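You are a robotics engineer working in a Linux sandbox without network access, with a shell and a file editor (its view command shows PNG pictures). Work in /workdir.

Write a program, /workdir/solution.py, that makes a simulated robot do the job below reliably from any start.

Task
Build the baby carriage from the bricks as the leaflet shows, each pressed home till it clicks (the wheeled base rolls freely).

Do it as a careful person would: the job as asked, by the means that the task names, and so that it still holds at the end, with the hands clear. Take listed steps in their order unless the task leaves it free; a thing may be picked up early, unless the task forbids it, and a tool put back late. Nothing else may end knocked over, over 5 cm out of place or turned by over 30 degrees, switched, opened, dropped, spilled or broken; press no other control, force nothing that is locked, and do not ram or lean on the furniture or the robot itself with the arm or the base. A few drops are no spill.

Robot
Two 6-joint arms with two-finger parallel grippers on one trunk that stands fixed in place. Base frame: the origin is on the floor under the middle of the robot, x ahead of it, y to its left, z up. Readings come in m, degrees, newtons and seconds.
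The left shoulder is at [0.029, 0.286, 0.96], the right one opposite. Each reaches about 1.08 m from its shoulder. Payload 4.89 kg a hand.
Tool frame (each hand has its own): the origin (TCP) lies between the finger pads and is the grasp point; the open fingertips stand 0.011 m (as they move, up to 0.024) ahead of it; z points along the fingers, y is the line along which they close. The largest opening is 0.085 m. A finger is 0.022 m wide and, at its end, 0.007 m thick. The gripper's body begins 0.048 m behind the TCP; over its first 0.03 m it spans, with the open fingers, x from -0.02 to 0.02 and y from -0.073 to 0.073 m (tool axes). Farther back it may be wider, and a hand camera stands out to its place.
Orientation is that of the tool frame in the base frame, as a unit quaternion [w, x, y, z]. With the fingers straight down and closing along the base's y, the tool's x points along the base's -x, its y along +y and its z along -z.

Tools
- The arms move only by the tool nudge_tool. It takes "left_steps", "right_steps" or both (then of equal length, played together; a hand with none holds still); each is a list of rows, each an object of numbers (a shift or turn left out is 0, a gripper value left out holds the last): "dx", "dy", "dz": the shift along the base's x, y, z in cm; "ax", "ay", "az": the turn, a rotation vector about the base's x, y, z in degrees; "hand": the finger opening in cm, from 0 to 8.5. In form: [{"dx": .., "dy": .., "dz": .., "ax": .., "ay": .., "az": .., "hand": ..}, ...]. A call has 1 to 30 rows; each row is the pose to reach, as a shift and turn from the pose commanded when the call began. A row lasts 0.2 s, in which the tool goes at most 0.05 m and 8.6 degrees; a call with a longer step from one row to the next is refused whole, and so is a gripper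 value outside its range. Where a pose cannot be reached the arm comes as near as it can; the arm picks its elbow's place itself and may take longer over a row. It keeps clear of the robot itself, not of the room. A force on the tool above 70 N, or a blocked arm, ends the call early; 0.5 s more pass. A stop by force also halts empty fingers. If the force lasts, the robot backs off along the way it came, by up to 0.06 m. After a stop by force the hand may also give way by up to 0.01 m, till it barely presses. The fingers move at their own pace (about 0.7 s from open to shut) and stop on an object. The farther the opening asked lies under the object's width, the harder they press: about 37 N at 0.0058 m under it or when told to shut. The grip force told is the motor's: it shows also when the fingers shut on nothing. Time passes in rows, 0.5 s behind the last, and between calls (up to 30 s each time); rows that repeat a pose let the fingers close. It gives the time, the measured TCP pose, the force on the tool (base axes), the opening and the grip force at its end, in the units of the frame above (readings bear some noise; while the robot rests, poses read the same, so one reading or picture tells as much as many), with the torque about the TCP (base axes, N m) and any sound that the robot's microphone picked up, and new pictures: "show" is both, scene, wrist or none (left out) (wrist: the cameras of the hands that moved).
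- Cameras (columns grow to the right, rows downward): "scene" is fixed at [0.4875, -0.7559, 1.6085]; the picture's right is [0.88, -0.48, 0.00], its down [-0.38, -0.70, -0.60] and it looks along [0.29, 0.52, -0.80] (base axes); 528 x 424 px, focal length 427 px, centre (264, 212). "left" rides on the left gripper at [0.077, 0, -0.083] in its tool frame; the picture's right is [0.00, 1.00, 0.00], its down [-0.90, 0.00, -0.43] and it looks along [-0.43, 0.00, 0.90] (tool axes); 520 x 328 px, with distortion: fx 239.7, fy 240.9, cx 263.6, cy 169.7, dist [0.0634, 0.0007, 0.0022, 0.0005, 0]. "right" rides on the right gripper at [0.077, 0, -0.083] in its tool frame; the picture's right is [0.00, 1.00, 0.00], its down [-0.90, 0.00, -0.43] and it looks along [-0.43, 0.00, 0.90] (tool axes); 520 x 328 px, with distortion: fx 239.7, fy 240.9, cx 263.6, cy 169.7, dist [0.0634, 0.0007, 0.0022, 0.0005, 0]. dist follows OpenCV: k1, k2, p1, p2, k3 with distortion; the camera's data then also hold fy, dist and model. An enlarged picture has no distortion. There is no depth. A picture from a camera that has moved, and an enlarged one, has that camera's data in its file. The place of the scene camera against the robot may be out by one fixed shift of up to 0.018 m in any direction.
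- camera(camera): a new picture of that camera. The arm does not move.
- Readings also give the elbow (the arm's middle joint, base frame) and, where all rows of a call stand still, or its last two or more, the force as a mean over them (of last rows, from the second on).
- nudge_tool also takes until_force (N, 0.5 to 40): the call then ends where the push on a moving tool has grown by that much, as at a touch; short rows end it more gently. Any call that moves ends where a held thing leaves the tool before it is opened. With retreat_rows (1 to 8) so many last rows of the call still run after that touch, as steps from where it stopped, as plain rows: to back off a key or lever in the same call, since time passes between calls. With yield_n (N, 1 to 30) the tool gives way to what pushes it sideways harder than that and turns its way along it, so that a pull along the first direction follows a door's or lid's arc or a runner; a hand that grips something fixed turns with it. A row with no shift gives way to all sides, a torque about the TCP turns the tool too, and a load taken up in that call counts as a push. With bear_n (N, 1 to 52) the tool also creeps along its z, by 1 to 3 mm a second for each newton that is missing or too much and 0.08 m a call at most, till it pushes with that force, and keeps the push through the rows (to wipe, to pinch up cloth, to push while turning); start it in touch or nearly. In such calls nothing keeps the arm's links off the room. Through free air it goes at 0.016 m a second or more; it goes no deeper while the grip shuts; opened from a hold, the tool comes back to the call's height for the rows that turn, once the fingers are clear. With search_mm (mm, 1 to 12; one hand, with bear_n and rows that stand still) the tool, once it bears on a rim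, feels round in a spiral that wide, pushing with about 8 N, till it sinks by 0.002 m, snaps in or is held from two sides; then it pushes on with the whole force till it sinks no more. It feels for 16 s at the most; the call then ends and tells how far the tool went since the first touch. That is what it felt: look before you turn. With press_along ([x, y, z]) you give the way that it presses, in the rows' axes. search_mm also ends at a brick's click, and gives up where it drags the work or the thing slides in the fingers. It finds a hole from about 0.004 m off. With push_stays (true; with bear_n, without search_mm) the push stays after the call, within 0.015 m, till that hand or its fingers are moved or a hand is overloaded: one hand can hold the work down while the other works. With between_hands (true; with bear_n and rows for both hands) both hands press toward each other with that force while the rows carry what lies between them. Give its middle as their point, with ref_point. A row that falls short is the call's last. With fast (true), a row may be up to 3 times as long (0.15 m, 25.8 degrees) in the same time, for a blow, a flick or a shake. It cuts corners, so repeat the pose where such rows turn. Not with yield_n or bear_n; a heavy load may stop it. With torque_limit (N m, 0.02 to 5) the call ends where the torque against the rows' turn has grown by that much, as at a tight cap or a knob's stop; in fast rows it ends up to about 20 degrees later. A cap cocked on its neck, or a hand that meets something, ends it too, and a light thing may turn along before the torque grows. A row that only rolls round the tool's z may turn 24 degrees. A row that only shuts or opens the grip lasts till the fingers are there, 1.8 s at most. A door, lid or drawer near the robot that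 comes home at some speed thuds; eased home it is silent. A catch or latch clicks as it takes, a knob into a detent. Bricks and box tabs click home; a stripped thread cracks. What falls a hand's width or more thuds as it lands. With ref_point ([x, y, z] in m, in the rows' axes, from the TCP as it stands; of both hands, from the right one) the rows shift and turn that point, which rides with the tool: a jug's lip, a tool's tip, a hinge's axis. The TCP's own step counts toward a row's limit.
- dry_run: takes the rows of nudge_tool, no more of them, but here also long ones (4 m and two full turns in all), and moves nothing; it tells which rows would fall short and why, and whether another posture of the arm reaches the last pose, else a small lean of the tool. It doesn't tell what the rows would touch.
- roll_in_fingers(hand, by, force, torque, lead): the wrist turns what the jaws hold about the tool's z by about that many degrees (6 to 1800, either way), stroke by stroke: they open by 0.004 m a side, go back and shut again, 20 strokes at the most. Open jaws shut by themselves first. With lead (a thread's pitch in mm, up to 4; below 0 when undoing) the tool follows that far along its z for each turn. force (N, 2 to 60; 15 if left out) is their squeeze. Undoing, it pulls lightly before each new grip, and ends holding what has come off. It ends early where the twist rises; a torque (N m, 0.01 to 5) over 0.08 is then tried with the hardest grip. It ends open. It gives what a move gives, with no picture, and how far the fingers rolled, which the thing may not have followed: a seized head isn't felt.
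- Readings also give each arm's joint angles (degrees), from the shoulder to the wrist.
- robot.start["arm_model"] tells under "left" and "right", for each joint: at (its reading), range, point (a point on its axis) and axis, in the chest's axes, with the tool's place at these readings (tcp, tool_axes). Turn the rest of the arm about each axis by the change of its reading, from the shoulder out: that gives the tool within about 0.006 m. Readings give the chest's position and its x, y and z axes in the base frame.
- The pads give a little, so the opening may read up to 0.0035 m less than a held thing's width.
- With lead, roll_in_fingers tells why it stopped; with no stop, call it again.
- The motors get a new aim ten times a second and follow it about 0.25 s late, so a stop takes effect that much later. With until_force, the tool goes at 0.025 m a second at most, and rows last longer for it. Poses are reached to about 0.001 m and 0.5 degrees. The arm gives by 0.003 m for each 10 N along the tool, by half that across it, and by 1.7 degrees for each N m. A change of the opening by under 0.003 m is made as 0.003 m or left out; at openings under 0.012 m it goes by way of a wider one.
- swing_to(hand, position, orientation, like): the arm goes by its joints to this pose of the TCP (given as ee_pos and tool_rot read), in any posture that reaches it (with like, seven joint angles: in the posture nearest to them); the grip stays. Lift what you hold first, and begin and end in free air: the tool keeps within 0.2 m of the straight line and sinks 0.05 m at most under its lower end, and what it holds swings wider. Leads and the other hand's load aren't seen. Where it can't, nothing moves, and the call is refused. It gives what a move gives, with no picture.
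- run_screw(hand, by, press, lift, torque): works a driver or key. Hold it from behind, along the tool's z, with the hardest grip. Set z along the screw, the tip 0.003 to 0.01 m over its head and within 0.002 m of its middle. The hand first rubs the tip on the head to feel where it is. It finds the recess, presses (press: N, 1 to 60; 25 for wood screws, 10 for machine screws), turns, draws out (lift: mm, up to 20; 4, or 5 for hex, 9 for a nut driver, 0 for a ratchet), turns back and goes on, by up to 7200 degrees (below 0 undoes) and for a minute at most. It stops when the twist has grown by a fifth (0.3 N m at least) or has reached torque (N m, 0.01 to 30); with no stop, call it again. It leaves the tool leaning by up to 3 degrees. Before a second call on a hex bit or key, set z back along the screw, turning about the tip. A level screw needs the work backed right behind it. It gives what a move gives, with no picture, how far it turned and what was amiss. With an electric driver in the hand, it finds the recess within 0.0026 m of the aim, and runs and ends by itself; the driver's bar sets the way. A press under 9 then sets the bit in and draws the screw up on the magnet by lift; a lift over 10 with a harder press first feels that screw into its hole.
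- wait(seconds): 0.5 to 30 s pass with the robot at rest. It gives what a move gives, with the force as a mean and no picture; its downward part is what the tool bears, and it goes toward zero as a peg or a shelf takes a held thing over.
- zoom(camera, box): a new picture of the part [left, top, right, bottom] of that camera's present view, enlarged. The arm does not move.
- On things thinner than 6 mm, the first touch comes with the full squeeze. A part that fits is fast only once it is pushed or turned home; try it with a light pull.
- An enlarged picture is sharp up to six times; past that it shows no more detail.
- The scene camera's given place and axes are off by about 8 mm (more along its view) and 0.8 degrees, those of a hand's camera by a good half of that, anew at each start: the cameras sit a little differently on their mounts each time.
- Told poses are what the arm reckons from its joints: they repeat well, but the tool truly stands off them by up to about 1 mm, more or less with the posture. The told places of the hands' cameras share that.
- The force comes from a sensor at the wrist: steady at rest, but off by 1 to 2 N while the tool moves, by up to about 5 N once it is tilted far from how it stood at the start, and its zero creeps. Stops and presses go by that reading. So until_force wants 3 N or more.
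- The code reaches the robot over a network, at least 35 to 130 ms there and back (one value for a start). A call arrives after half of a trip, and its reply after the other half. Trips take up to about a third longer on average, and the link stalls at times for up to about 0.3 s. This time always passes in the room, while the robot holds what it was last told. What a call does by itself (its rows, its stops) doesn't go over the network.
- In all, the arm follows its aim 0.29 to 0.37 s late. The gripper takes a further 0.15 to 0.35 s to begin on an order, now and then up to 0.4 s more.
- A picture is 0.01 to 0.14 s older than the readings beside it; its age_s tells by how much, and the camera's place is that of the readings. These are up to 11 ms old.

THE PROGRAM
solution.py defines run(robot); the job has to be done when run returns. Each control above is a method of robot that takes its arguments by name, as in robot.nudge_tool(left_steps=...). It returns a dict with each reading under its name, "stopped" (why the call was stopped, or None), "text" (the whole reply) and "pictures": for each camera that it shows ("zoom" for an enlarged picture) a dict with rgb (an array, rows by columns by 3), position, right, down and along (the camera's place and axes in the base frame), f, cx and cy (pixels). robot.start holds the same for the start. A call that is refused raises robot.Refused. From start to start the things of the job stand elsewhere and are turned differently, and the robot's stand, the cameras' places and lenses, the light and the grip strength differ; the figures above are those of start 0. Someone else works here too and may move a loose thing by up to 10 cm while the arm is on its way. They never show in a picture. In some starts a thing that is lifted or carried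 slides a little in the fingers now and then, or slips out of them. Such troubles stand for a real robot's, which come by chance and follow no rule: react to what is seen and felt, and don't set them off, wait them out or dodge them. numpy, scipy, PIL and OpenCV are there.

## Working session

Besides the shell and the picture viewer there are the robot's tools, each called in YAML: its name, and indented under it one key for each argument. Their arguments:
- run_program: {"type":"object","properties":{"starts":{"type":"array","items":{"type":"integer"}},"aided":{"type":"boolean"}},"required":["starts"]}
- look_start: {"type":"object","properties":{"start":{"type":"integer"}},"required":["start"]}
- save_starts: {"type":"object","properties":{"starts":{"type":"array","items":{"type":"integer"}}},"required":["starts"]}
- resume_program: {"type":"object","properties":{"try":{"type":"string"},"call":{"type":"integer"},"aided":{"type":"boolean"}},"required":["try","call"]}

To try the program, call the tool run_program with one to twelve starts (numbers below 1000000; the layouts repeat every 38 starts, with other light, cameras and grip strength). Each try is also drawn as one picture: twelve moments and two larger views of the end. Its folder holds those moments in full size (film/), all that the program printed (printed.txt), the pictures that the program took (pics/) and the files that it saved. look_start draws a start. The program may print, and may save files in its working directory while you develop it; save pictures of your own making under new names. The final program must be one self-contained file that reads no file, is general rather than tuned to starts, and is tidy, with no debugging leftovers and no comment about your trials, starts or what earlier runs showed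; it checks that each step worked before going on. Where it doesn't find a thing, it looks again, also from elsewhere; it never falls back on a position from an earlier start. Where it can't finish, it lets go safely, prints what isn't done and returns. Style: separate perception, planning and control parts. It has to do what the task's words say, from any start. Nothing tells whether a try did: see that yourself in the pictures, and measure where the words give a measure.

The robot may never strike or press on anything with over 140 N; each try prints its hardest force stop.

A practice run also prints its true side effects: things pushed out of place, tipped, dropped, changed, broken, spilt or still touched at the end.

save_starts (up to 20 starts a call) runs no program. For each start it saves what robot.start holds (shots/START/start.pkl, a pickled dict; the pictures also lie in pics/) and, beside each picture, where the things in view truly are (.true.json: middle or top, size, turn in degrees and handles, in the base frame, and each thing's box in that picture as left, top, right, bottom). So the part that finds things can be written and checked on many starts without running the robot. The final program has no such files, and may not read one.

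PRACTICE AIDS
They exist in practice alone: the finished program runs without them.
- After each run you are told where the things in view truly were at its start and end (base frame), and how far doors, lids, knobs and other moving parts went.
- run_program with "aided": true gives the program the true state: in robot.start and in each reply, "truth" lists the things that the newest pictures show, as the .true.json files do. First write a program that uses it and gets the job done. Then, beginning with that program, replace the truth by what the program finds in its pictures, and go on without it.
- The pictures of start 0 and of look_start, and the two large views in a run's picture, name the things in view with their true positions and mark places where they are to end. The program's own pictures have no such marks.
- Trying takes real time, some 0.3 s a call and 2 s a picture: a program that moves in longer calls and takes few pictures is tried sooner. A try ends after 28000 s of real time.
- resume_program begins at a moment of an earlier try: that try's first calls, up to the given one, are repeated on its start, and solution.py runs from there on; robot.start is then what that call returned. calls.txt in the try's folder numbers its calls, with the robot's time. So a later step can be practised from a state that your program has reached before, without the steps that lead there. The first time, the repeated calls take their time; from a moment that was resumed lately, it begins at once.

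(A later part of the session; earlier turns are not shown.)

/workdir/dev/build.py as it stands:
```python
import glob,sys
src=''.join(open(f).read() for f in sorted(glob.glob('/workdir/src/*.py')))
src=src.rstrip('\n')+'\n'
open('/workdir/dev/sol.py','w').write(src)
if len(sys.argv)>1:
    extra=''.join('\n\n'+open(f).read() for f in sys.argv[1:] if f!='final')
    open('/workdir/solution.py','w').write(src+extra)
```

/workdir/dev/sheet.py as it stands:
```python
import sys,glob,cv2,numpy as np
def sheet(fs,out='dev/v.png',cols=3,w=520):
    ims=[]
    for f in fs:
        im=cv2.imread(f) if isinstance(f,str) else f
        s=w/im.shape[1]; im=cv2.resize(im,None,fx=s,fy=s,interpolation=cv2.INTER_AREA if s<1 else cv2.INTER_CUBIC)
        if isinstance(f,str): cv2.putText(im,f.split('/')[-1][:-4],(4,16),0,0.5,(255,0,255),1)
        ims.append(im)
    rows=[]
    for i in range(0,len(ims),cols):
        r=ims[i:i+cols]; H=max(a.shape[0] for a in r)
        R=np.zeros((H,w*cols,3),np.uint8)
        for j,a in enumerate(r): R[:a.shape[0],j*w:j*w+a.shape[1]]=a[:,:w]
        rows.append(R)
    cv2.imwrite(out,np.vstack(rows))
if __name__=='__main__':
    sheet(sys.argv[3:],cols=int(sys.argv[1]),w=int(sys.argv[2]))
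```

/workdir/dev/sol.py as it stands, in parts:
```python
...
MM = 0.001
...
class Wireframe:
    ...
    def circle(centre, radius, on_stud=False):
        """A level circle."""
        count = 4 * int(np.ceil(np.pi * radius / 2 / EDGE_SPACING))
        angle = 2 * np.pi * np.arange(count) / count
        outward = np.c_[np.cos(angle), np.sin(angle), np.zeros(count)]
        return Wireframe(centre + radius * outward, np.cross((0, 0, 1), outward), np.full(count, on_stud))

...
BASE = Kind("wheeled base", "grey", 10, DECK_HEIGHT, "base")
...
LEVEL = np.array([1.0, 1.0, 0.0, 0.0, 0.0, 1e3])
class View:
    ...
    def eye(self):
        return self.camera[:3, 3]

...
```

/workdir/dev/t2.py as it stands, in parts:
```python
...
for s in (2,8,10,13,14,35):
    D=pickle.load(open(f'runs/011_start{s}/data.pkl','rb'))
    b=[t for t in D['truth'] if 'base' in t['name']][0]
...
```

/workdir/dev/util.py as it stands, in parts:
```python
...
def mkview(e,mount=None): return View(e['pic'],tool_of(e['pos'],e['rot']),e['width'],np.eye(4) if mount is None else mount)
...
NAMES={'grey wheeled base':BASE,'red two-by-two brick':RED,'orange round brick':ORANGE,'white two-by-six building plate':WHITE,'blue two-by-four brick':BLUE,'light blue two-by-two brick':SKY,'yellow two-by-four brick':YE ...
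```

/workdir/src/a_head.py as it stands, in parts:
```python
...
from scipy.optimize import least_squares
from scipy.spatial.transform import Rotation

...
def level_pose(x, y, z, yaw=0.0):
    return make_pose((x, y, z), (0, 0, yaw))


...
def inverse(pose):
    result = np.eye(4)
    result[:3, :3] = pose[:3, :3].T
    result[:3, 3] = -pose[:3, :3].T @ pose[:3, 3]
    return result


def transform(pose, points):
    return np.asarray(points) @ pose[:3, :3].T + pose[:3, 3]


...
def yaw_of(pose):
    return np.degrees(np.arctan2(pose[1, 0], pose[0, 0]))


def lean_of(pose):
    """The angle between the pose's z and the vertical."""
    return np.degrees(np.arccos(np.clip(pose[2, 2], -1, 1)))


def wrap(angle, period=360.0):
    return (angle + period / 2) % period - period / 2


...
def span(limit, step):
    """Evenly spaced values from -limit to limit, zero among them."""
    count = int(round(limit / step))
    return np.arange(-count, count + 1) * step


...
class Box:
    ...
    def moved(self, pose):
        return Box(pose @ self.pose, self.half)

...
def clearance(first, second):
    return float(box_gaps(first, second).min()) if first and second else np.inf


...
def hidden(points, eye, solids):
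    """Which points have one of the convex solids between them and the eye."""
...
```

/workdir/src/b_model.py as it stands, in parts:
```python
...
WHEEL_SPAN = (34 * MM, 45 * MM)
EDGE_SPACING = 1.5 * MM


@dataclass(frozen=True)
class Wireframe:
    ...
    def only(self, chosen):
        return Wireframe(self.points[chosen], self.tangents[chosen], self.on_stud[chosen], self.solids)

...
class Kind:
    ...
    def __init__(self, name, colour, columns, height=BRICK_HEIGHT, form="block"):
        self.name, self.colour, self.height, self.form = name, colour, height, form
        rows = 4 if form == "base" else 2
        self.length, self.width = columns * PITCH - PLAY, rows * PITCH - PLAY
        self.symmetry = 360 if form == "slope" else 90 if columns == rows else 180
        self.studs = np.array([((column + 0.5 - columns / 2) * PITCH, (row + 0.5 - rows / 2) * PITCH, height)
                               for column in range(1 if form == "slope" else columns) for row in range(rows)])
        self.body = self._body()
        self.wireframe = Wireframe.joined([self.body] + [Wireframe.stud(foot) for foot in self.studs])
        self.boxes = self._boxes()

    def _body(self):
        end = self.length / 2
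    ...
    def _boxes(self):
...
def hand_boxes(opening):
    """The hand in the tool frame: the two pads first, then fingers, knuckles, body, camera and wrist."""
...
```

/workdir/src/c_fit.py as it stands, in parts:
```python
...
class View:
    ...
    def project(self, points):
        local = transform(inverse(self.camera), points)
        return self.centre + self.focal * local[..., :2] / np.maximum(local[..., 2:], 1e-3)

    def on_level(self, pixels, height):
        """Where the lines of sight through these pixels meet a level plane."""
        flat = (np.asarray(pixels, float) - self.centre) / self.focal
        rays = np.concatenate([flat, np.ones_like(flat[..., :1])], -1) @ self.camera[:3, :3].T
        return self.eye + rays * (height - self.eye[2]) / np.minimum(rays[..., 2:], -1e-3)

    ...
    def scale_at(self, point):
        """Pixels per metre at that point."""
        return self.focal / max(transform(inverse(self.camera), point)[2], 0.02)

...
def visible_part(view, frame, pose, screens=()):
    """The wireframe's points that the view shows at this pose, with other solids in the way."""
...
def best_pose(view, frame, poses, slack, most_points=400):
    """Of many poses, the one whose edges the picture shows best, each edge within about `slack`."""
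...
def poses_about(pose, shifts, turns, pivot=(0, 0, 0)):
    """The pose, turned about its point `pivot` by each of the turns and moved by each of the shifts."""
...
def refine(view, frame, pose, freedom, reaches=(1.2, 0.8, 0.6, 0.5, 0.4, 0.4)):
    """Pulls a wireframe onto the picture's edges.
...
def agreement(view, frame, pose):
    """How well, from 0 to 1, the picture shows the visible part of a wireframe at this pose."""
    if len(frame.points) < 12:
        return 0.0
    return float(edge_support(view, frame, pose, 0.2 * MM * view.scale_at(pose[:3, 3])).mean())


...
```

View /workdir/dev/v.png

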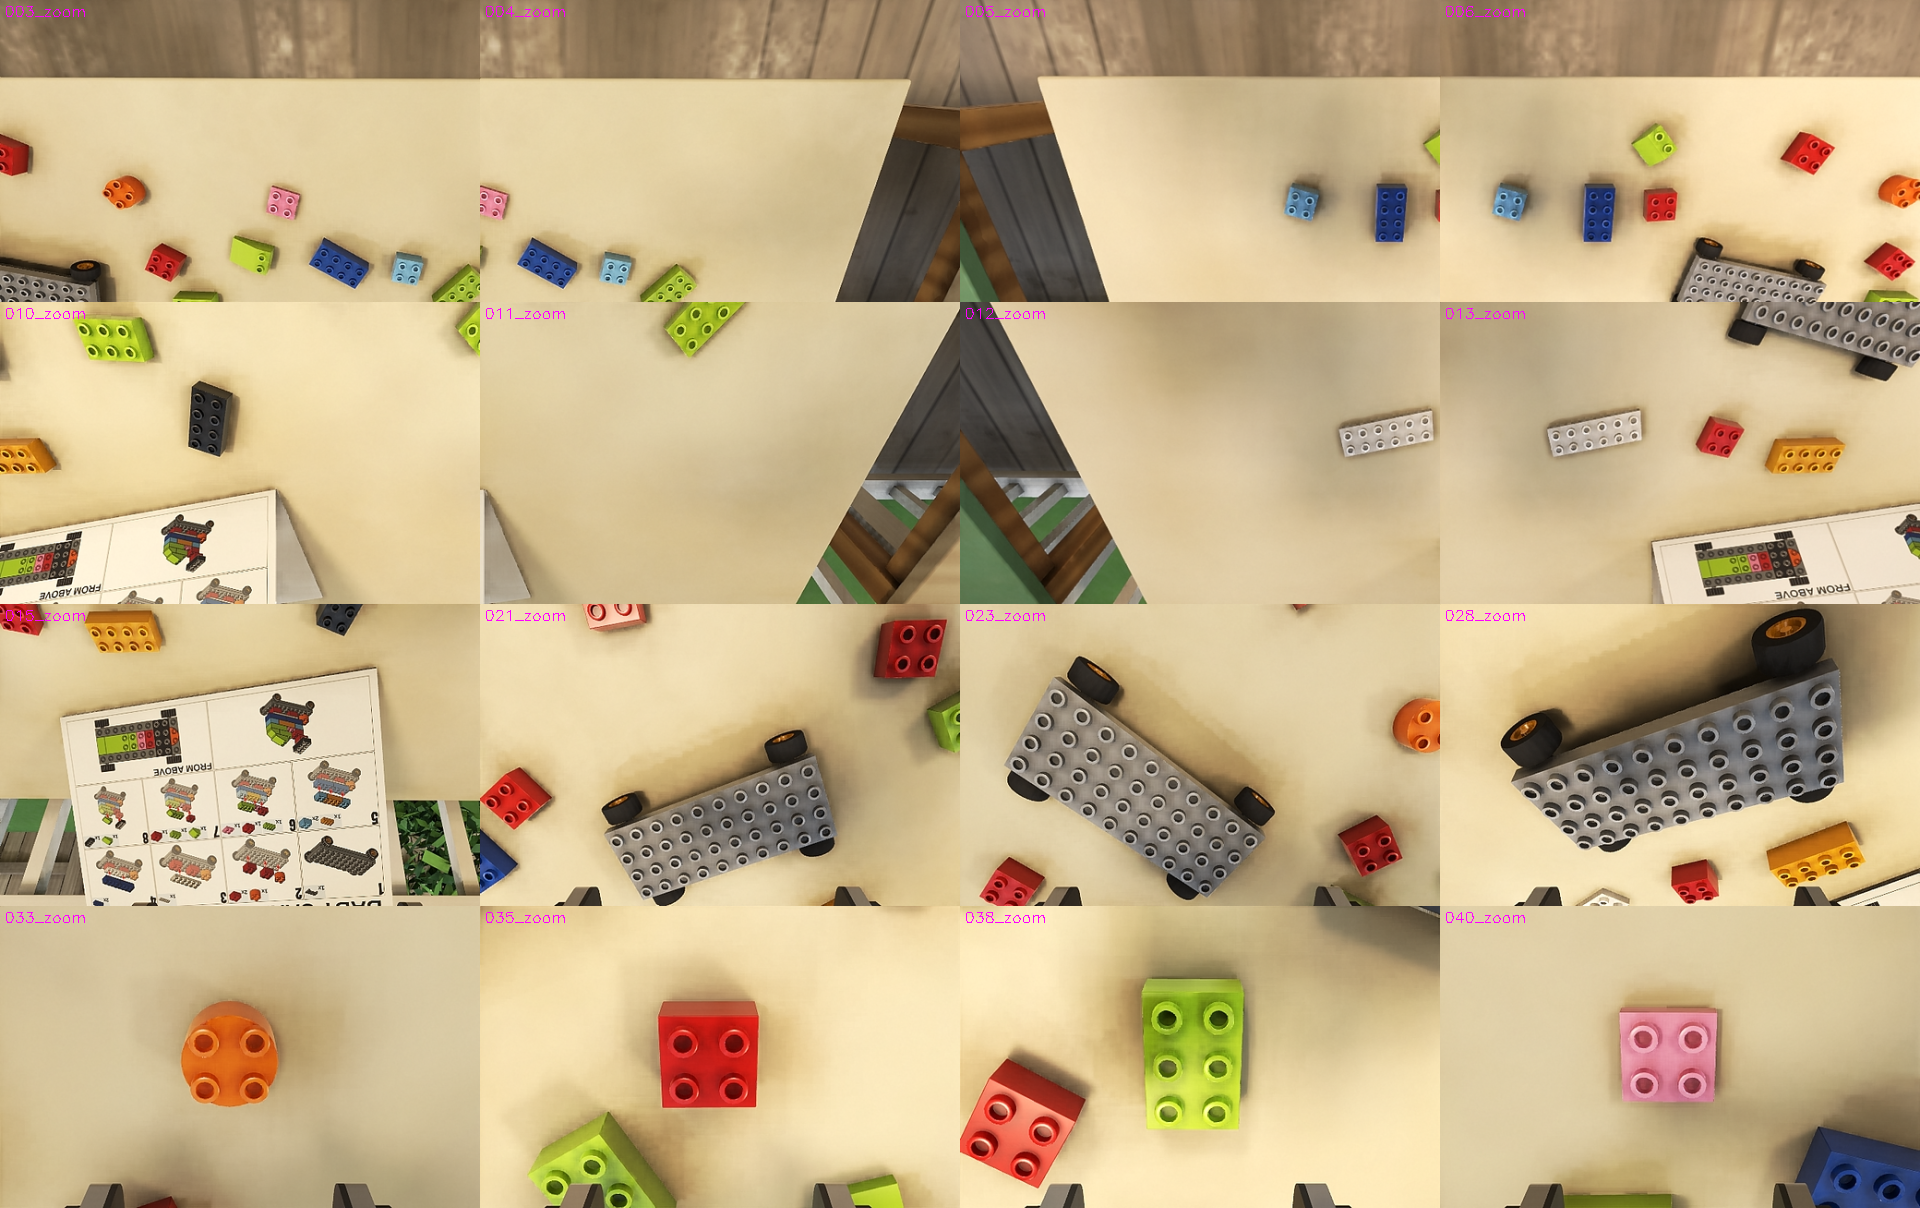

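```bash
cd /workdir && python3 - <<'E'
import pickle,json
d=pickle.load(open('shots/3/start.pkl','rb'))
print(d.keys()); print({k:(v if k!='rgb' else v.shape) for k,v in d['pictures']['left'].items()})
import glob
print(glob.glob('shots/3/pics/*'))
print(open(glob.glob('shots/3/pics/*left.true.json')[0]).read()[:900])
E
python3 -c "import matplotlib; print(matplotlib.__version__)"; python3 -c "import cv2,scipy,numpy,sys; print(cv2.__version__,scipy.__version__,numpy.__version__,sys.version)"
```

```text
dict_keys(['stopped', 'text', 't', 'left_ee_pos', 'left_tool_rot', 'left_contact_force', 'left_torque', 'left_gripper_width', 'left_finger_force', 'left_joint angles', 'left_elbow', 'right_ee_pos', 'right_tool_rot', 'right_contact_force', 'right_torque', 'right_gripper_width', 'right_finger_force', 'right_joint angles', 'right_elbow', 'chest position', 'chest axes', 'pictures', 'arm_model'])
{'position': array([0.4595, 0.1652, 1.1737]), 'right': array([-2.3e-03,  1.0e+00,  3.0e-04]), 'down': array([0.9044, 0.002 , 0.4267]), 'along': array([ 0.4267,  0.0013, -0.9044]), 'f': 239.7, 'cx': 263.6, 'cy': 169.7, 'fy': 240.9, 'dist': array([0.0634, 0.0007, 0.0022, 0.0005, 0.    ]), 'model': 'radial', 'age_s': 0.03, 'rgb': (328, 520, 3)}
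['shots/3/pics/000_scene.png', 'shots/3/pics/000_left.json', 'shots/3/pics/000_left.png', 'shots/3/pics/000_scene.json', 'shots/3/pics/000_scene.true.json', 'shots/3/pics/000_right.true.json', 'shots/3/pics/000_right.png', 'shots/3/pics/000_left.true.json', 'shots/3/pics/000_right.json']
{"time_s": 0.0, "things": [{"name": "grey wheeled base", "centre": [0.852, -0.13, 0.758], "size": [0.16, 0.09, 0.036], "yaw": -91.0, "tilt": 0, "foot_top_z": [0.74, 0.776], "box": [84, 236, 169, 267]}, {"name": "red two-by-two brick", "centre": [0.922, -0.262, 0.752], "size": [0.032, 0.032, 0.023], "yaw": -147.0, "tilt": 0, "foot_top_z": [0.74, 0.763], "box": [67, 260, 94, 282]}, {"name": "red two-by-two brick", "centre": [0.798, 0.002, 0.752], "size": [0.032, 0.032, 0.023], "yaw": 12.0, "tilt": 0, "foot_top_z": [0.74, 0.763], "box": [178, 217, 199, 236]}, {"name": "orange round brick", "centre": [0.778, 0.341, 0.752], "size": [0.032, 0.032, 0.023], "yaw": -165.0, "tilt": 0, "foot_top_z": [0.74, 0.763], "box": [336, 212, 351, 230]}, {"name": "white two-by-six building plate", "centre": [0.795, -0.361, 0.745], "size": [0.096, 0.032, 0.011], "yaw": -45.0, "tilt": 0, "foot_top_z": [0.74, 0.
4.12.0 1.16.1 2.3.5 3.13.15 (main, Aug  5 2026, 12:25:43) [GCC 15.3.0]Traceback (most recent call last):
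  File "<string>", line 1, in <module>
    import matplotlib; print(matplotlib.__version__)
    ^^^^^^^^^^^^^^^^^
ModuleNotFoundError: No module named 'matplotlib'
```

```bash
cd /workdir && cat > dev/t3.py <<'E'
from util import *
def lock(v,k,p,r=14*MM):
    fr=visible_part(v,k.wireframe,p)
    if len(fr.points)<0.4*len(k.wireframe.points): return None
    p=best_pose(v,fr,poses_about(p,[(x,y,0) for x in span(r,1*MM) for y in span(r,1*MM)],[(0,0,a) for a in (0,)]),1.2*MM)
    p=refine(v,fr,p,LEVEL)
    return p if agreement(v,fr,p)>0.6 else None
out=[]
for s in (2,8,10,13,14,35):
    D=pickle.load(open(f'runs/011_start{s}/data.pkl','rb'))
    for e in D['data']:
        if e['tag']=='leaflet': continue
        v=mkview(e); rgb=v.smooth
        warm=(rgb[...,0]>rgb[...,2]*1.08)&(rgb[...,2]>rgb[...,0]*0.55)&(rgb[...,1]>0.8*rgb[...,0])&(rgb.sum(2)>np.percentile(rgb.sum(2),35))
        tab=np.median(rgb[warm],0)
        allm=np.zeros(rgb.shape[:2],np.uint8)
        for t in D['truth']:
            k=NAMES[t['name']]
            p0=level_pose(*t['centre'][:2],0.74,t['yaw'])
            p=lock(v,k,p0)
            if p is None: continue
            m=np.zeros(rgb.shape[:2],np.uint8)
            cv2.fillConvexPoly(m,cv2.convexHull(v.project(transform(p,k.body.points)).astype(np.int32)),1)
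            m2=cv2.erode(m,np.ones((5,5),np.uint8))
            px=rgb[m2>0]
            out.append((s,k.colour,tab,px[::max(1,len(px)//150)]))
            r=int(8*MM*v.scale_at(p[:3,3]))
            ring=cv2.dilate(m,np.ones((2*r+5,2*r+5),np.uint8))-cv2.dilate(m,np.ones((r+3,r+3),np.uint8))
            px=rgb[ring>0]
            if k is not BASE: out.append((s,'table',tab,px[::max(1,len(px)//60)]))
pickle.dump(out,open('dev/col.pkl','wb'))
E
time python3 dev/t3.py; cat > dev/t4.py <<'E'
from util import *
out=pickle.load(open('dev/col.pkl','rb'))
cols=dict(table=(0,160,160),grey=(128,128,128),orange=(0,128,255),red=(0,0,255),white=(255,0,255),blue=(255,0,0),sky=(255,200,0),yellow=(0,220,255),pink=(180,150,255),green=(0,200,0),black=(0,0,0))
A=np.full((900,900,3),255,np.uint8); B=A.copy()
for s,c,tab,px in out:
    n=px/tab; n=n+0.08
    ch=n/n.sum(1,keepdims=True)
    u=ch[:,0]-ch[:,1]; w=ch[:,2]-1/3; l=np.log((n.mean(1)))
    for a,b,d in zip(u,w,l):
        cv2.circle(A,(int(350+a*700),int(550-b*1300)),0,cols[c],-1)
        if c in('table','grey','white','black','sky','pink','blue'): cv2.circle(B,(int(700+d*300),int(650-b*2000)),0,cols[c],-1)
for i in range(-5,9):
    cv2.putText(A,'%.1f'%(i/10),(350+70*i,890),0,0.4,0); cv2.putText(A,'%.1f'%(i/10),(0,550-130*i),0,0.4,0)
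    cv2.putText(B,'%.1f'%(-i/2),(700-150*i,890),0,0.4,0); cv2.putText(B,'%.2f'%(i/20),(0,650-100*i),0,0.4,0)
cv2.imwrite('dev/v.png',np.hstack([A,B]))
for s in (2,8,10,13,14,35): print(s,np.unique(np.array([t for ss,c,t,p in out if ss==s]).round(),axis=0)[[0,-1]].tolist())
E
python3 dev/t4.py
```

```text
2 [[179.0, 159.0, 124.0], [245.0, 224.0, 176.0]]
8 [[129.0, 112.0, 83.0], [236.0, 210.0, 149.0]]
10 [[112.0, 102.0, 77.0], [214.0, 199.0, 161.0]]
13 [[165.0, 144.0, 108.0], [215.0, 199.0, 158.0]]
14 [[142.0, 132.0, 102.0], [219.0, 212.0, 183.0]]
35 [[137.0, 124.0, 99.0], [229.0, 217.0, 187.0]]
real	0m21.820s
user	0m21.032s
sys	0m0.899s
```

View /workdir/dev/v.png

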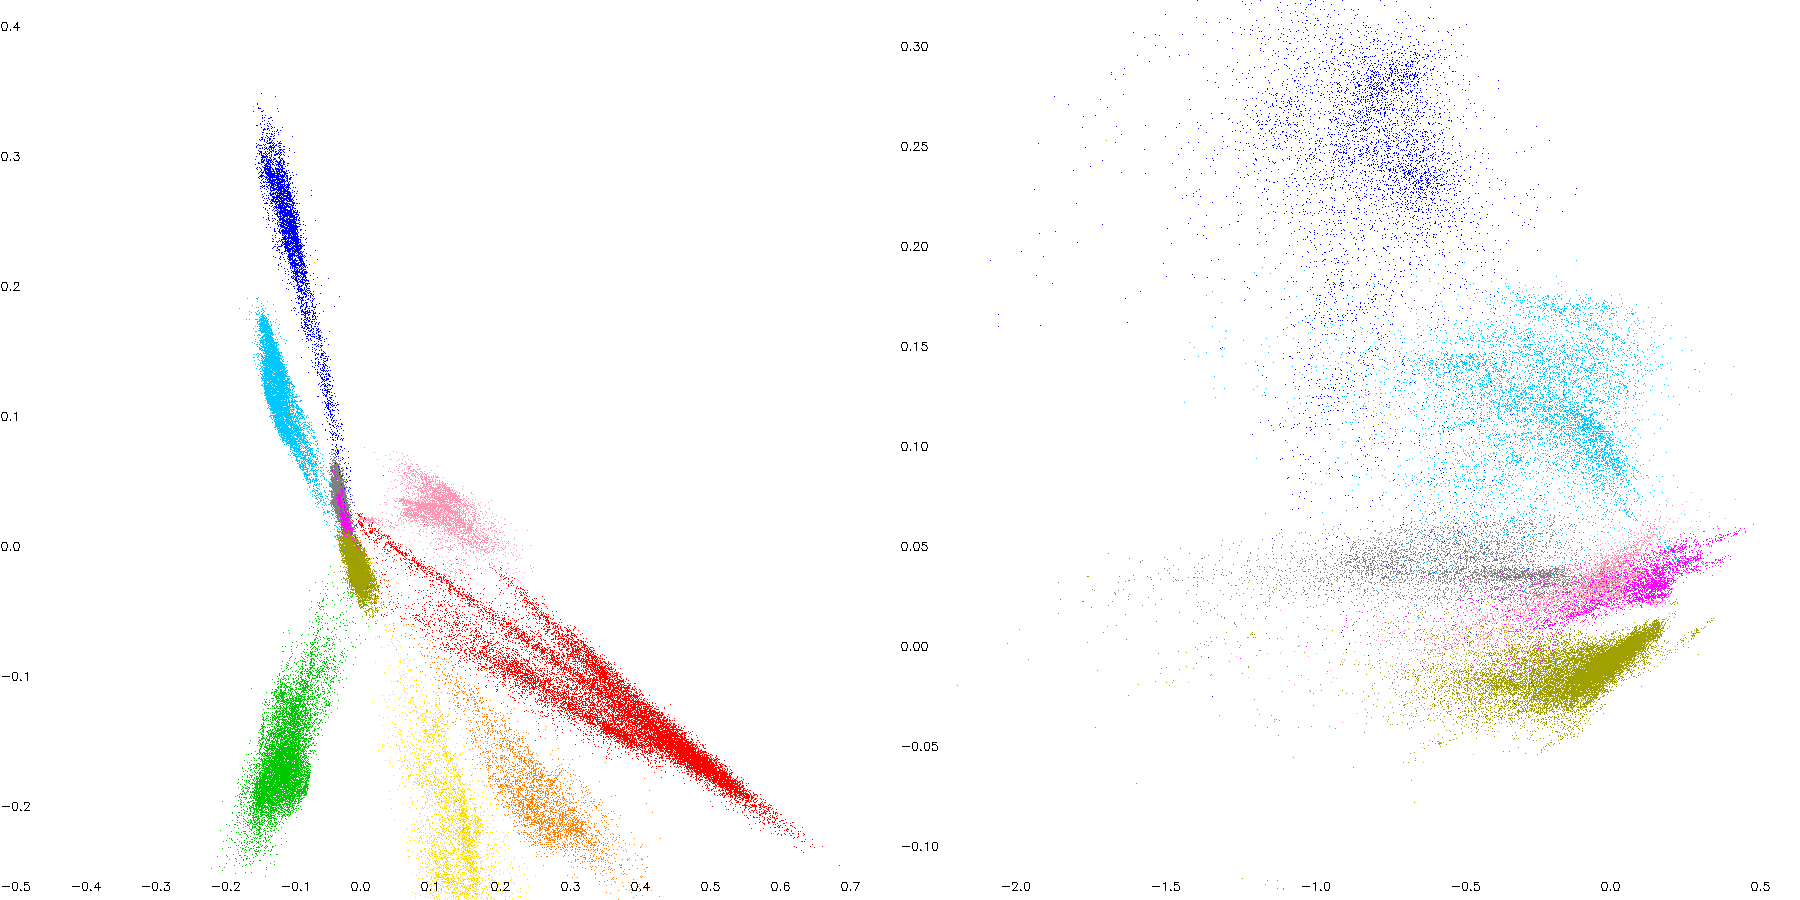

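```bash
cd /workdir && cat > src/d_find.py <<'E'


# =============================================================================
# Perception: finding parts and the leaflet
# =============================================================================

# The stretch of (redness, blueness) that each colour covers, with the table's colour at zero.
HUES = {
    "table": ((-0.008, 0.000), (0.015, -0.040)),
    "neutral": ((-0.020, 0.026), (-0.033, 0.055)),
    "green": ((-0.060, -0.080), (-0.150, -0.220)),
    "yellow": ((0.070, -0.120), (0.150, -0.270)),
    "orange": ((0.180, -0.140), (0.350, -0.240)),
    "red": ((0.150, -0.060), (0.600, -0.200)),
    "pink": ((0.060, 0.045), (0.200, 0.005)),
    "sky": ((-0.090, 0.080), (-0.150, 0.180)),
    "blue": ((-0.050, 0.130), (-0.140, 0.330)),
}
CHART_STEP = 2 * MM
LEAST_AGREEMENT = 0.5


@dataclass(eq=False)
class Part:
    kind: Kind
    pose: np.ndarray
    evidence: float = 0.0

    @property
    def centre(self):
        return transform(self.pose, self.kind.middle)

    @property
    def boxes(self):
        return [box.moved(self.pose) for box in self.kind.boxes]


def table_colour(rgb):
    """The bright, warm colour that fills most of the picture."""
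    pixels = rgb[::3, ::3].reshape(-1, 3) + 1.0
    green, blue = pixels[:, 1] / pixels[:, 0], pixels[:, 2] / pixels[:, 0]
    warm = (green > 0.8) & (green < 1.03) & (blue > 0.5) & (blue < 0.97)
    if warm.sum() < 50:
        return np.median(pixels, 0)
    warm &= pixels[:, 1] >= np.percentile(pixels[warm, 1], 35)
    return np.median(pixels[warm & (np.abs(blue - np.percentile(blue[warm], 35, method="nearest")) < 0.06)], 0)


def colour_masks(view):
    """For each colour of a part, the pixels that may have it."""
    relative = view.smooth / table_colour(view.smooth).astype(np.float32) + 0.08
    total = relative.sum(2)
    light = np.log(total / 3)
    redness = (relative[..., 0] - relative[..., 1]) / total
    blueness = relative[..., 2] / total - 1 / 3 - 0.05 * np.clip(light, -0.3, 0.5)
    distances = []
    for (x0, y0), (x1, y1) in HUES.values():
        x, y, dx, dy = redness - x0, 2 * (blueness - y0), x1 - x0, 2 * (y1 - y0)
        share = np.clip((x * dx + y * dy) / (dx * dx + dy * dy), 0, 1)
        distances.append((x - share * dx) ** 2 + (y - share * dy) ** 2)
    nearest = np.argmin(distances, 0)
    masks = {name: nearest == index for index, name in enumerate(HUES)}
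    dark = masks["table"] & (light < -1.1)
    masks["white"] = masks["neutral"] & (light > -0.45)
    masks["grey"] = masks["neutral"] | dark
    masks["black"] = masks["neutral"] & (light < -0.5) | dark
    return masks


def open_ground(view, screens=()):
    """The pixels that show neither the hand nor one of these boxes."""
    free = np.ones(view.size[::-1], np.uint8)
    for box in [box.moved(view.tool) for box in hand_boxes(view.opening)[:8]] + list(screens):
        pixels = np.clip(view.project(box.corners()), -10000, 10000)
        cv2.fillConvexPoly(free, cv2.convexHull(pixels.astype(np.int32)), 0)
    return free > 0


def chart(view, values, low, high, level, step):
    """A per-pixel map redrawn on a level rectangle, rows along y; zero where the view shows nothing."""
    x, y = np.meshgrid(np.arange(low[0], high[0], step), np.arange(low[1], high[1], step))
    pixels = view.project(np.dstack([x, y, np.full_like(x, level)])).astype(np.float32)
    return cv2.remap(values.astype(np.float32), np.clip(pixels, -9, 9999), None, cv2.INTER_LINEAR)


def outline_stencil(view, corners, centre, radius):
    """Weights that reward the outline of these corners, as seen on a chart at `centre`, and bare ground round it."""
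    flat = (view.on_level(view.project(corners), centre[2]) - centre)[:, :2] / CHART_STEP + radius
    inside = np.zeros((2 * radius + 1,) * 2, np.uint8)
    cv2.fillConvexPoly(inside, cv2.convexHull((flat * 16).astype(np.int32)), 1, shift=4)
    rim = cv2.dilate(inside, np.ones((5, 5), np.uint8)) - inside
    return (inside - 0.5 * rim).astype(np.float32) / max(inside.sum(), 1)


def outline_matches(view, mask, free, kind, rest, table):
    """Rough poses at which patches of the mask have the outline of a part that rests in this way."""
    corners = transform(rest, kind.corners)
    level = table + (corners[:, 2].min() + corners[:, 2].max()) / 2
    radius = int((np.linalg.norm(corners[:, :2], axis=1).max() + 25 * MM) / CHART_STEP)
    area = np.ptp(corners[:, 0]) * np.ptp(corners[:, 1])
    patches = cv2.morphologyEx((mask & free).astype(np.uint8), cv2.MORPH_OPEN, np.ones((3, 3), np.uint8))
    values = np.where(mask, 1.0, -1.0) * free
    for outline in cv2.findContours(patches, cv2.RETR_EXTERNAL, cv2.CHAIN_APPROX_SIMPLE)[0]:
        ground = view.on_level(outline[:, 0], level)
        low, high = ground.min(0), ground.max(0)
        share = cv2.contourArea(ground[:, :2].astype(np.float32)) / area
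        if share < 0.3 or (high - low).max() > 0.45 or low[0] > WORK_AREA[1] or high[0] < WORK_AREA[0]:
            continue
        centre = (low + high) / 2
        drawn = chart(view, values, low - radius * CHART_STEP, high + radius * CHART_STEP, level, CHART_STEP)
        yaws = np.arange(0, 180, 6)
        scores = np.array([cv2.matchTemplate(drawn, outline_stencil(
            view, transform(level_pose(*centre[:2], table, yaw), corners), centre, radius), cv2.TM_CCORR)
            for yaw in yaws])
        for _ in range(min(4, 1 + int(share / 1.5))):
            turn, row, column = np.unravel_index(scores.argmax(), scores.shape)
            if scores[turn, row, column] < 0.25:
                break
            yield level_pose(low[0] + column * CHART_STEP, low[1] + row * CHART_STEP, table, yaws[turn]) @ rest
            near = int(0.8 * kind.width / CHART_STEP)
            scores[:, max(row - near, 0):row + near + 1, max(column - near, 0):column + near + 1] = -1


def upper_edges(frame, pose):
    """The edges of a wireframe at this pose that show from above, however it is turned."""
    heights = transform(pose, frame.points)[:, 2]
    overhead = transform(inverse(pose), pose[:3, 3] + (0, 0, 1.0))
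    level = np.abs(frame.tangents @ pose[2, :3]) < 0.9
    return frame.only((heights > heights.min() + 1 * MM) & level & ~hidden(frame.points, overhead, frame.solids))


def level_shifts(limit, step):
    return [(x, y, 0) for x in span(limit, step) for y in span(limit, step)]


def yaw_turns(yaws):
    return [(0, 0, yaw) for yaw in yaws]


def lock_part(view, kind, rough):
    """The part near a rough pose, with the evidence for it, or None."""
    if kind.length > 1.7 * kind.width:
        yaws = span(9, 1.5)
    else:
        yaws = np.arange(0, kind.symmetry if lean_of(rough) < 1 else 360, 5)
    poses = poses_about(rough, level_shifts(6 * MM, 1.5 * MM), yaw_turns(yaws), kind.middle)
    pose = best_pose(view, upper_edges(kind.wireframe, rough), poses, 1.5 * MM, 200)
    frame = visible_part(view, kind.wireframe, pose)
    pose = refine(view, frame, pose, LEVEL * (1, 1, 1, 1, 1, 1) + (0, 0, 3 * MM, 0, 0, 0))
    score = agreement(view, frame, pose)
    if score < LEAST_AGREEMENT or view.inside(view.project(transform(pose, kind.wireframe.points))).mean() < 0.6:
        return None
    return Part(kind, pose, (score - 0.4) * len(frame.points))


def sight_parts(view, kinds, table, screens=()):
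    """Every reading of the view as a part of one of these kinds; readings may overlap."""
    masks, free = colour_masks(view), open_ground(view, screens)
    parts = [lock_part(view, kind, rough) for kind in kinds
             for rough in outline_matches(view, masks[kind.colour], free, kind, np.eye(4), table)]
    return [part for part in parts if part]


def overlap(first, second):
    return clearance(first.boxes[:1], second.boxes[:1]) < -6 * MM


def best_readings(parts):
    """Of readings that overlap, those with the most evidence."""
    chosen = []
    for part in sorted(parts, key=lambda part: -part.evidence):
        if not any(overlap(part, other) for other in chosen):
            chosen.append(part)
    return chosen
E
python3 - <<'E'
s=open('/workdir/src/b_model.py').read()
s=s.replace("""        self.boxes = self._boxes()
""","""        self.boxes = self._boxes()
        self.corners = self.wireframe.points[ConvexHull(self.wireframe.points).vertices]
""")
s=s.replace("EDGE_SPACING = 1.5 * MM\n","EDGE_SPACING = 1.5 * MM\nWORK_AREA = (0.55, 1.2)\n")
open('/workdir/src/b_model.py','w').write(s)
s=open('/workdir/src/a_head.py').read()
s=s.replace("from scipy.spatial.transform","from scipy.spatial import ConvexHull\nfrom scipy.spatial.transform")
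open('/workdir/src/a_head.py','w').write(s)
E
python3 dev/build.py; cat > dev/t5.py <<'E'
from util import *
ims=[]
for s in (2,8,10,13,14,35):
    D=pickle.load(open(f'runs/011_start{s}/data.pkl','rb'))
    t0=time.time(); P=[]
    for e in D['data']:
        if e['tag']!='survey': continue
        v=mkview(e); ps=sight_parts(v,NAMES.values(),0.74); P+=ps
    B=best_readings(P)
    print(s,len(P),len(B),'%.1fs'%(time.time()-t0))
    used=set()
    for p in B:
        T=[t for t in D['truth'] if np.linalg.norm(np.array(t['centre'][:2])-p.centre[:2])<0.025]
        ok=T and NAMES[T[0]['name']] is p.kind
        if T: used.add(id(T[0]))
        if not ok or abs(wrap(yaw_of(p.pose)-T[0]['yaw'],p.kind.symmetry))>3: print('  ',p.kind.name,p.pose[:3,3],'%.0f'%yaw_of(p.pose),'ev %.0f'%p.evidence,T and (T[0]['name'],T[0]['yaw']))
    print('   missed',[(t['name'],t['centre']) for t in D['truth'] if id(t) not in used])
E
python3 dev/t5.py
```

```text
Traceback (most recent call last):
  File "/workdir/dev/t5.py", line 8, in <module>
    v=mkview(e); ps=sight_parts(v,NAMES.values(),0.74); P+=ps
                    ~~~~~~~~~~~^^^^^^^^^^^^^^^^^^^^^^^
  File "/workdir/dev/sol.py", line 718, in sight_parts
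    for rough in outline_matches(view, masks[kind.colour], free, kind, np.eye(4), table)]
                 ~~~~~~~~~~~~~~~^^^^^^^^^^^^^^^^^^^^^^^^^^^^^^^^^^^^^^^^^^^^^^^^^^^^^^^^
  File "/workdir/dev/sol.py", line 670, in outline_matches
    scores = np.array([cv2.matchTemplate(drawn, outline_stencil(
                       ~~~~~~~~~~~~~~~~~^^^^^^^^^^^^^^^^^^^^^^^^
cv2.error: OpenCV(4.12.0) /io/opencv/modules/imgproc/src/templmatch.cpp:1168: error: (-215:Assertion failed) (depth == CV_8U || depth == CV_32F) && type == _templ.type() && _img.dims() <= 2 in function 'matchTemplate'
```

```bash
cd /workdir && python3 - <<'E'
s=open('/workdir/src/d_find.py').read()
s=s.replace("return (inside - 0.5 * rim).astype(np.float32) / max(inside.sum(), 1)","return ((inside - 0.5 * rim) / max(inside.sum(), 1)).astype(np.float32)")
s=s.replace("high + radius * CHART_STEP, level","high + (radius + 1) * CHART_STEP, level")
open('/workdir/src/d_find.py','w').write(s)
E
python3 dev/build.py; python3 dev/t5.py
```

```text
2 42 19 7.7s
   black 2x4 brick [0.922 0.158 0.736] 158 ev 225 []
   white 2x6 plate [ 0.839 -0.08   0.744] 78 ev 129 []
   white 2x6 plate [ 0.805 -0.106  0.741] 77 ev 112 ('grey wheeled base', 77.0)
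   green 2x3 slope [0.774 0.176 0.738] -107 ev 96 []
   missed []
8 37 18 8.5s
   black 2x4 brick [0.824 0.117 0.738] 153 ev 86 []
   green 2x3 slope [0.75  0.219 0.738] -77 ev 82 []
   missed []
10 45 17 8.6s
   black 2x4 brick [0.915 0.243 0.741] 175 ev 119 []
   green 2x3 slope [0.682 0.026 0.74 ] 116 ev 91 []
   missed [('red two-by-two brick', [0.82, 0.209, 0.752])]
13 42 19 8.1s
   black 2x4 brick [0.834 0.193 0.737] 118 ev 164 []
   green 2x3 slope [0.68  0.063 0.737] -23 ev 99 []
   green 2x2 slope [1.183 0.67  0.74 ] 42 ev 15 []
   missed []
14 39 18 10.0s
   black 2x4 brick [0.92  0.255 0.735] 16 ev 153 []
   white 2x6 plate [0.86  0.073 0.739] 85 ev 108 []
   green 2x3 slope [0.689 0.475 0.738] -69 ev 98 []
   missed [('grey wheeled base', [0.871, 0.049, 0.758])]
35 38 17 10.3s
   green 2x3 slope [0.727 0.216 0.74 ] -65 ev 91 []
   missed []
```

```bash
cd /workdir && python3 - <<'E'
import pickle,json,numpy as np
np.set_printoptions(precision=4,suppress=True,linewidth=200)
d=pickle.load(open('shots/3/start.pkl','rb'))
print(json.dumps(d['arm_model']['left'],default=lambda a:np.asarray(a).tolist())[:1500])
print(np.unique([pickle.load(open(f'shots/{s}/start.pkl','rb'))['chest position'] for s in range(38)],axis=0))
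E
cat dev/tab.py; cat runs/010_start37/log.txt | cut -c1-260 | head -40
```

```text
{"at": [13.7, 4.56, 0.0, 92.86, 97.3, 89.96, 13.87], "range": [[-170.0, 170.0], [-95.0, 112.0], [0.0, 0.0], [2.0, 164.0], [-66.0, 273.0], [-170.0, 170.0], [-175.0, 175.0]], "point": [[0.06, 0.42, 0.0], [0.0273, 0.2859, 0.0], [0.0273, 0.2859, 0.0], [0.0912, 0.4052, 0.4237], [0.4689, 0.3132, 0.373], [0.4388, 0.1898, 0.373], [0.5357, 0.1661, 0.2728]], "axis": [[0.0, 0.0, -1.0], [0.2368, 0.9716, 0.0], [0.0, 0.0, 0.0], [0.2368, 0.9716, 0.0], [-0.2368, -0.9716, 0.0], [0.9716, -0.2368, -0.002], [0.0021, 0.0002, 1.0]], "slides": [false, false, false, false, false, false, false], "tcp": [0.5354, 0.166, 0.1308], "tool_axes": [[-1.0, -0.0031, 0.0021], [-0.0031, 1.0, -0.0002], [-0.0021, -0.0002, -1.0]]}
[[-0.0003  0.0001  0.9599]
 [-0.0002  0.      0.9597]
 [-0.0002  0.      0.9599]
 [-0.0002 -0.      0.9602]
 [-0.0002  0.0001  0.9598]
 [-0.0001 -0.0001  0.9599]
 [-0.0001 -0.0001  0.96  ]
 [-0.0001  0.      0.96  ]
 [-0.0001  0.0001  0.96  ]
 [-0.0001  0.0001  0.9601]
 [-0.0001  0.0002  0.9601]
 [ 0.     -0.0003  0.96  ]
 [-0.     -0.0001  0.9601]
 [-0.      0.      0.9599]
 [-0.      0.      0.96  ]
 [ 0.      0.0001  0.9598]
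 [-0.      0.0001  0.96  ]
 [-0.      0.0001  0.9601]
 [ 0.      0.0002  0.9602]
 [ 0.0001 -0.0003  0.9602]
 [ 0.0001 -0.0001  0.9599]
 [ 0.0001 -0.0001  0.96  ]
 [ 0.0001 -0.      0.96  ]
 [ 0.0001  0.0001  0.96  ]
 [ 0.0002 -0.0002  0.9599]
 [ 0.0002 -0.0001  0.96  ]
 [ 0.0002 -0.      0.96  ]]
import pickle, json, numpy as np, collections
for i in range(38):
    s=pickle.load(open(f'shots/{i}/start.pkl','rb'))
    th={}
    for c in ('scene','left','right'):
        for t in json.load(open(f'shots/{i}/pics/000_{c}.true.json'))['things']:
            th[(t['name'],tuple(t['centre']))]=t
    cnt=collections.Counter(k[0] for k in th)
    C=np.array([k[1] for k in th])
    base=[t for t in th.values() if 'base' in t['name']]
    p=s['pictures']['scene']
    print(i,len(th),'z',sorted(set(t['foot_top_z'][0] for t in th.values())),'x',C[:,0].min(),C[:,0].max(),'y',C[:,1].min(),C[:,1].max(),'base',[(b['centre'],b['yaw']) for b in base],'cam',p['position'],p['f'],p['rgb'].shape, s['chest position'], s['left_ee_pos'],s['right_ee_pos'])
    print('    ',{k.replace('two-by-','2x').replace(' brick','').replace('building ',''):v for k,v in sorted(cnt.items())}, set(t['tilt'] for t in th.values()))
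 2.2 left [0.55   0.4507 1.0504] err [0.  0.7 0.4] [-0.23  0.   -0.  ] F [-0.3, -0.5, -0.5] T [0.08, -0.06, 0.0] w 0.0853 0.0 []
 3.9 right [ 0.6394 -0.2946  0.9003] err [0.6 0.2 0.3] [0. 0. 0.] F [-0.1, 0.2, 0.5] T [-0.05, 0.03, 0.0] w 0.0853 0.0 []
 5.8 right [ 0.622  -0.3678  0.8998] err [ 0.   0.2 -0.2] [-0.11  0.03 -0.18] F [0.0, 0.0, 0.4] T [-0.01, 0.05, -0.01] w 0.0452 0.0 []
 7.4 right [ 0.622  -0.368   0.7709] err [0.  0.  0.1] [-0.11  0.03 -0.18] F [-0.7, -0.2, 0.2] T [0.02, -0.07, -0.01] w 0.0452 0.0 []
grip 8.7 right [ 0.6221 -0.3679  0.7711] err [0.1 0.1 0.3] [-0.11  0.03 -0.18] F [-0.3, -0.3, 0.8] T [0.02, -0.01, -0.01] w 0.0316 28.3 []
lift 10.1 right [ 0.6214 -0.368   0.9003] err [-0.6  0.   0.3] [-0.11  0.03 -0.18] F [-0.2, -0.3, -0.2] T [0.05, -0.02, -0.03] w 0.0316 29.1 []
 12.4 right [ 0.6977 -0.0908  0.9   ] err [-0.3  0.4  0. ] [-0.11  0.12 -0.21] F [-0.2, -0.4, 0.5] T [0.05, -0.03, -0.01] w 0.0316 28.9 []
 13.8 right [ 0.6975 -0.0909  0.8108] err [-0.5  0.3 -0. ] [ 0.    0.11 -0.21] F [-0.2, 0.2, 0.3] T [-0.05, -0.02, 0.03] w 0.0316 28.7 []
touch (0, 0) seat 0.8028 15.6 right [ 0.6984 -0.091   0.8073] err [ 0.4  0.2 10.5] [ 0.    0.11 -0.21] F [0.5, 0.5, 0.5] T [-0.08, 0.06, -0.01] w 0.0316 29.3 ["stopped in row 5 (right hand): the force on the tool changed by as much as was asked; the commanded 
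bear 8 17.2 right [ 0.6989 -0.091   0.8072] err [ 0.5  0.  -0.1] [-0.23 -0.11  0.  ] F [0.3, -0.3, 8.5] T [-0.09, 0.14, 0.0] w 0.0316 28.5 []
bear 15 18.9 right [ 0.6996 -0.0909  0.8069] err [ 0.7  0.1 -0.3] [-0.12 -0.11  0.  ] F [0.2, 0.2, 16.3] T [-0.18, 0.18, -0.01] w 0.0316 28.6 []
bear 25 20.5 right [ 0.6998 -0.0911  0.8023] err [ 0.2 -0.2 -4.6] [ 0.34 -0.24  0.  ] F [-1.0, -2.5, 24.3] T [-0.12, -0.01, 0.01] w 0.0316 29.1 ['heard: click']
['stopped', 'text', 't', "right joints allow a turn about the tool's z of", 'chest position', 'chest axes', 'heard', 'truth', 'pictures']
open 22.3 right [ 0.7005 -0.0912  0.8023] err [ 0.7 -0.1  0. ] [0. 0. 0.] F [-0.5, 0.5, -0.1] T [-0.09, -0.05, -0.02] w 0.0456 0.0 []
 23.5 right [ 0.6964 -0.0912  0.8879] err [ -1.6  -0.  -12.1] [-0.22  0.35 -0.  ] F [-0.1, 0.4, 0.0] T [-0.08, 0.02, -0.01] w 0.0456 0.1 []
[([0.717, -0.092, 0.758], -3.0), ([0.701, -0.091, 0.784], -3.0)]
 24.4 right [ 0.6963 -0.0911  0.8883] err [ -1.7   0.1 -11.7] [-0.22  0.35 -0.  ] F [-0.2, 0.2, 0.1] T [-0.05, -0.01, 0.0] w 0.0456 0.0 []
 26.8 right [ 0.854  -0.3005  0.8879] err [ -2.   -0.5 -12.1] [-0.03  0.47  0.3 ] F [-0.3, 0.3, 0.2] T [-0.08, -0.02, -0.01] w 0.0456 0.0 []
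 28.5 right [ 0.8549 -0.301   0.7651] err [-1.1 -1.  -5.7] [-0.19  0.27  0.42] F [-1.0, -3.7, 13.3] T [0.12, 0.07, 0.04] w 0.0545 14.5 []
grip 34.1 right [ 0.8548 -0.3009  0.7651] err [-1.2 -0.9 -5.7] [0.04 0.23 0.42] F [-0.7, -3.8, 12.9] T [0.11, 0.09, 0.03] w 0.0548 14.8 []
lift 35.4 right [ 0.8541 -0.2999  0.8476] err [ -1.9   0.1 -52.4] [0.06 0.34 0.42] F [-0.2, 0.2, 0.0] T [-0.03, -0.02, -0.01] w 0.0 22.7 ['stopped in row 3 (right hand): the held thing left the tool; the commanded pose is now the measured one']
 36.9 right [ 0.8542 -0.2999  0.8475] err [ 0.1  0.  -0.1] [ 0.13  0.09 -0.  ] F [-0.3, 0.3, -0.2] T [-0.06, -0.03, -0.01] w 0.0456 0.0 []
 38.1 right [ 0.8561 -0.2997  0.7704] err [ 0.1  0.3 -0.4] [ 0.13  0.09 -0.  ] F [-0.3, 0.2, 0.4] T [-0.07, -0.01, -0.02] w 0.0456 0.1 []
grip 40.0 right [ 0.856  -0.2997  0.7707] err [ 0.   0.3 -0.1] [ 0.13  0.09 -0.  ] F [-0.2, 0.2, 0.7] T [-0.05, -0.01, -0.01] w 0.034 28.9 []
lift 41.4 right [ 0.8553 -0.2999  0.8998] err [-0.7  0.1 -0.2] [ 0.15  0.21 -0.  ] F [-0.4, 0.3, -0.5] T [-0.07, -0.05, -0.02] w 0.034 28.8 []
 43.3 right [ 0.7642 -0.0943  0.9   ] err [0.3 0.3 0. ] [0.01 0.23 0.02] F [-0.4, -0.4, -0.3] T [0.04, -0.05, 0.01] w 0.034 28.3 []
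 44.7 right [ 0.7641 -0.0947  0.8103] err [ 0.2 -0.1 -0.5] [ 0.01  0.23 -0.09] F [-0.1, 0.3, 0.7] T [-0.06, -0.01, 0.0] w 0.034 29.1 []
touch (0.002, 0) seat 0.8028 46.5 right [ 0.7643 -0.0945  0.8068] err [ 0.4  0.1 10. ] [ 0.01  0.23 -0.09] F [-0.4, 0.1, 0.3] T [-0.03, -0.06, 0.01] w 0.034 28.8 ["stopped in row 6 (right hand): the force on the tool changed by as much as was asked; the comman
bear 8 48.2 right [ 0.7648 -0.0944  0.807 ] err [0.5 0.1 0.2] [-0.   -0.11  0.  ] F [-0.5, 0.2, 8.0] T [-0.05, 0.02, 0.0] w 0.034 28.4 []
bear 15 49.8 right [ 0.7652 -0.0945  0.807 ] err [ 0.4 -0.1  0. ] [-0.   -0.11  0.  ] F [-0.1, -0.3, 15.0] T [-0.08, 0.13, -0.01] w 0.034 28.1 []
bear 25 51.5 right [ 0.766  -0.095   0.8038] err [ 0.8 -0.5 -3.2] [-0.   -0.11 -0.11] F [-0.1, -2.9, 24.3] T [-0.09, 0.21, -0.02] w 0.0328 25.7 []
bear 35 53.1 right [ 0.7671 -0.0952  0.8023] err [ 1.1 -0.2 -1.5] [ 0.11 -0.12  0.  ] F [-0.9, -3.3, 36.0] T [0.05, 0.26, -0.04] w 0.0328 25.4 []
search 70.1 right [ 0.7667 -0.0953  0.8023] err [-0.4 -0.1  0. ] [0.12 0.23 0.46] F [0.1, 2.5, 7.2] T [-0.05, 0.05, 0.0] w 0.0324 24.4 ['the right tool went since the first touch: [-0.0003, 0.0, 0.0]']
['stopped', 'text', 't', "right joints allow a turn about the tool's z of", 'the right tool went since the first touch', 'chest position', 'chest axes', 'truth', 'pictures']
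open 71.8 right [ 0.7667 -0.0953  0.8022] err [ 0.   0.  -0.1] [-0.11  0.12  0.11] F [0.2, 0.6, 0.4] T [-0.1, 0.05, -0.01] w 0.0452 0.0 []
 73.1 right [ 0.7634 -0.0961  0.8959] err [-0.5 -1.5 -4.1] [ 0.    0.12 -0.34] F [0.3, 0.0, -0.1] T [-0.02, 0.04, -0.02] w 0.0452 0.0 []
[([0.717, -0.091, 0.758], -4.0), ([0.701, -0.09, 0.784], -4.0), ([0.746, -0.099, 0.788], 84.0)]
 74.0 right [ 0.7631 -0.0959  0.8962] err [-0.8 -1.3 -3.8] [-0.11  0.12 -0.34] F [-0.3, 0.1, 0.0] T [-0.03, -0.02, 0.0] w 0.0452 0.0 []
 76.0 right [ 0.7432 -0.2762  0.8961] err [-0.8 -1.2 -3.9] [-0.11  0.01 -0.25] F [0.0, -0.2, 0.4] T [0.03, 0.02, 0.0] w 0.0452 0.1 []
 77.7 right [ 0.7436 -0.2763  0.7662] err [-0.4 -1.3 -4.6] [-0.11  0.01 -0.25] F [-0.4, 0.0, 0.0] T [-0.01, -0.06, 0.01] w 0.0452 0.1 []
```

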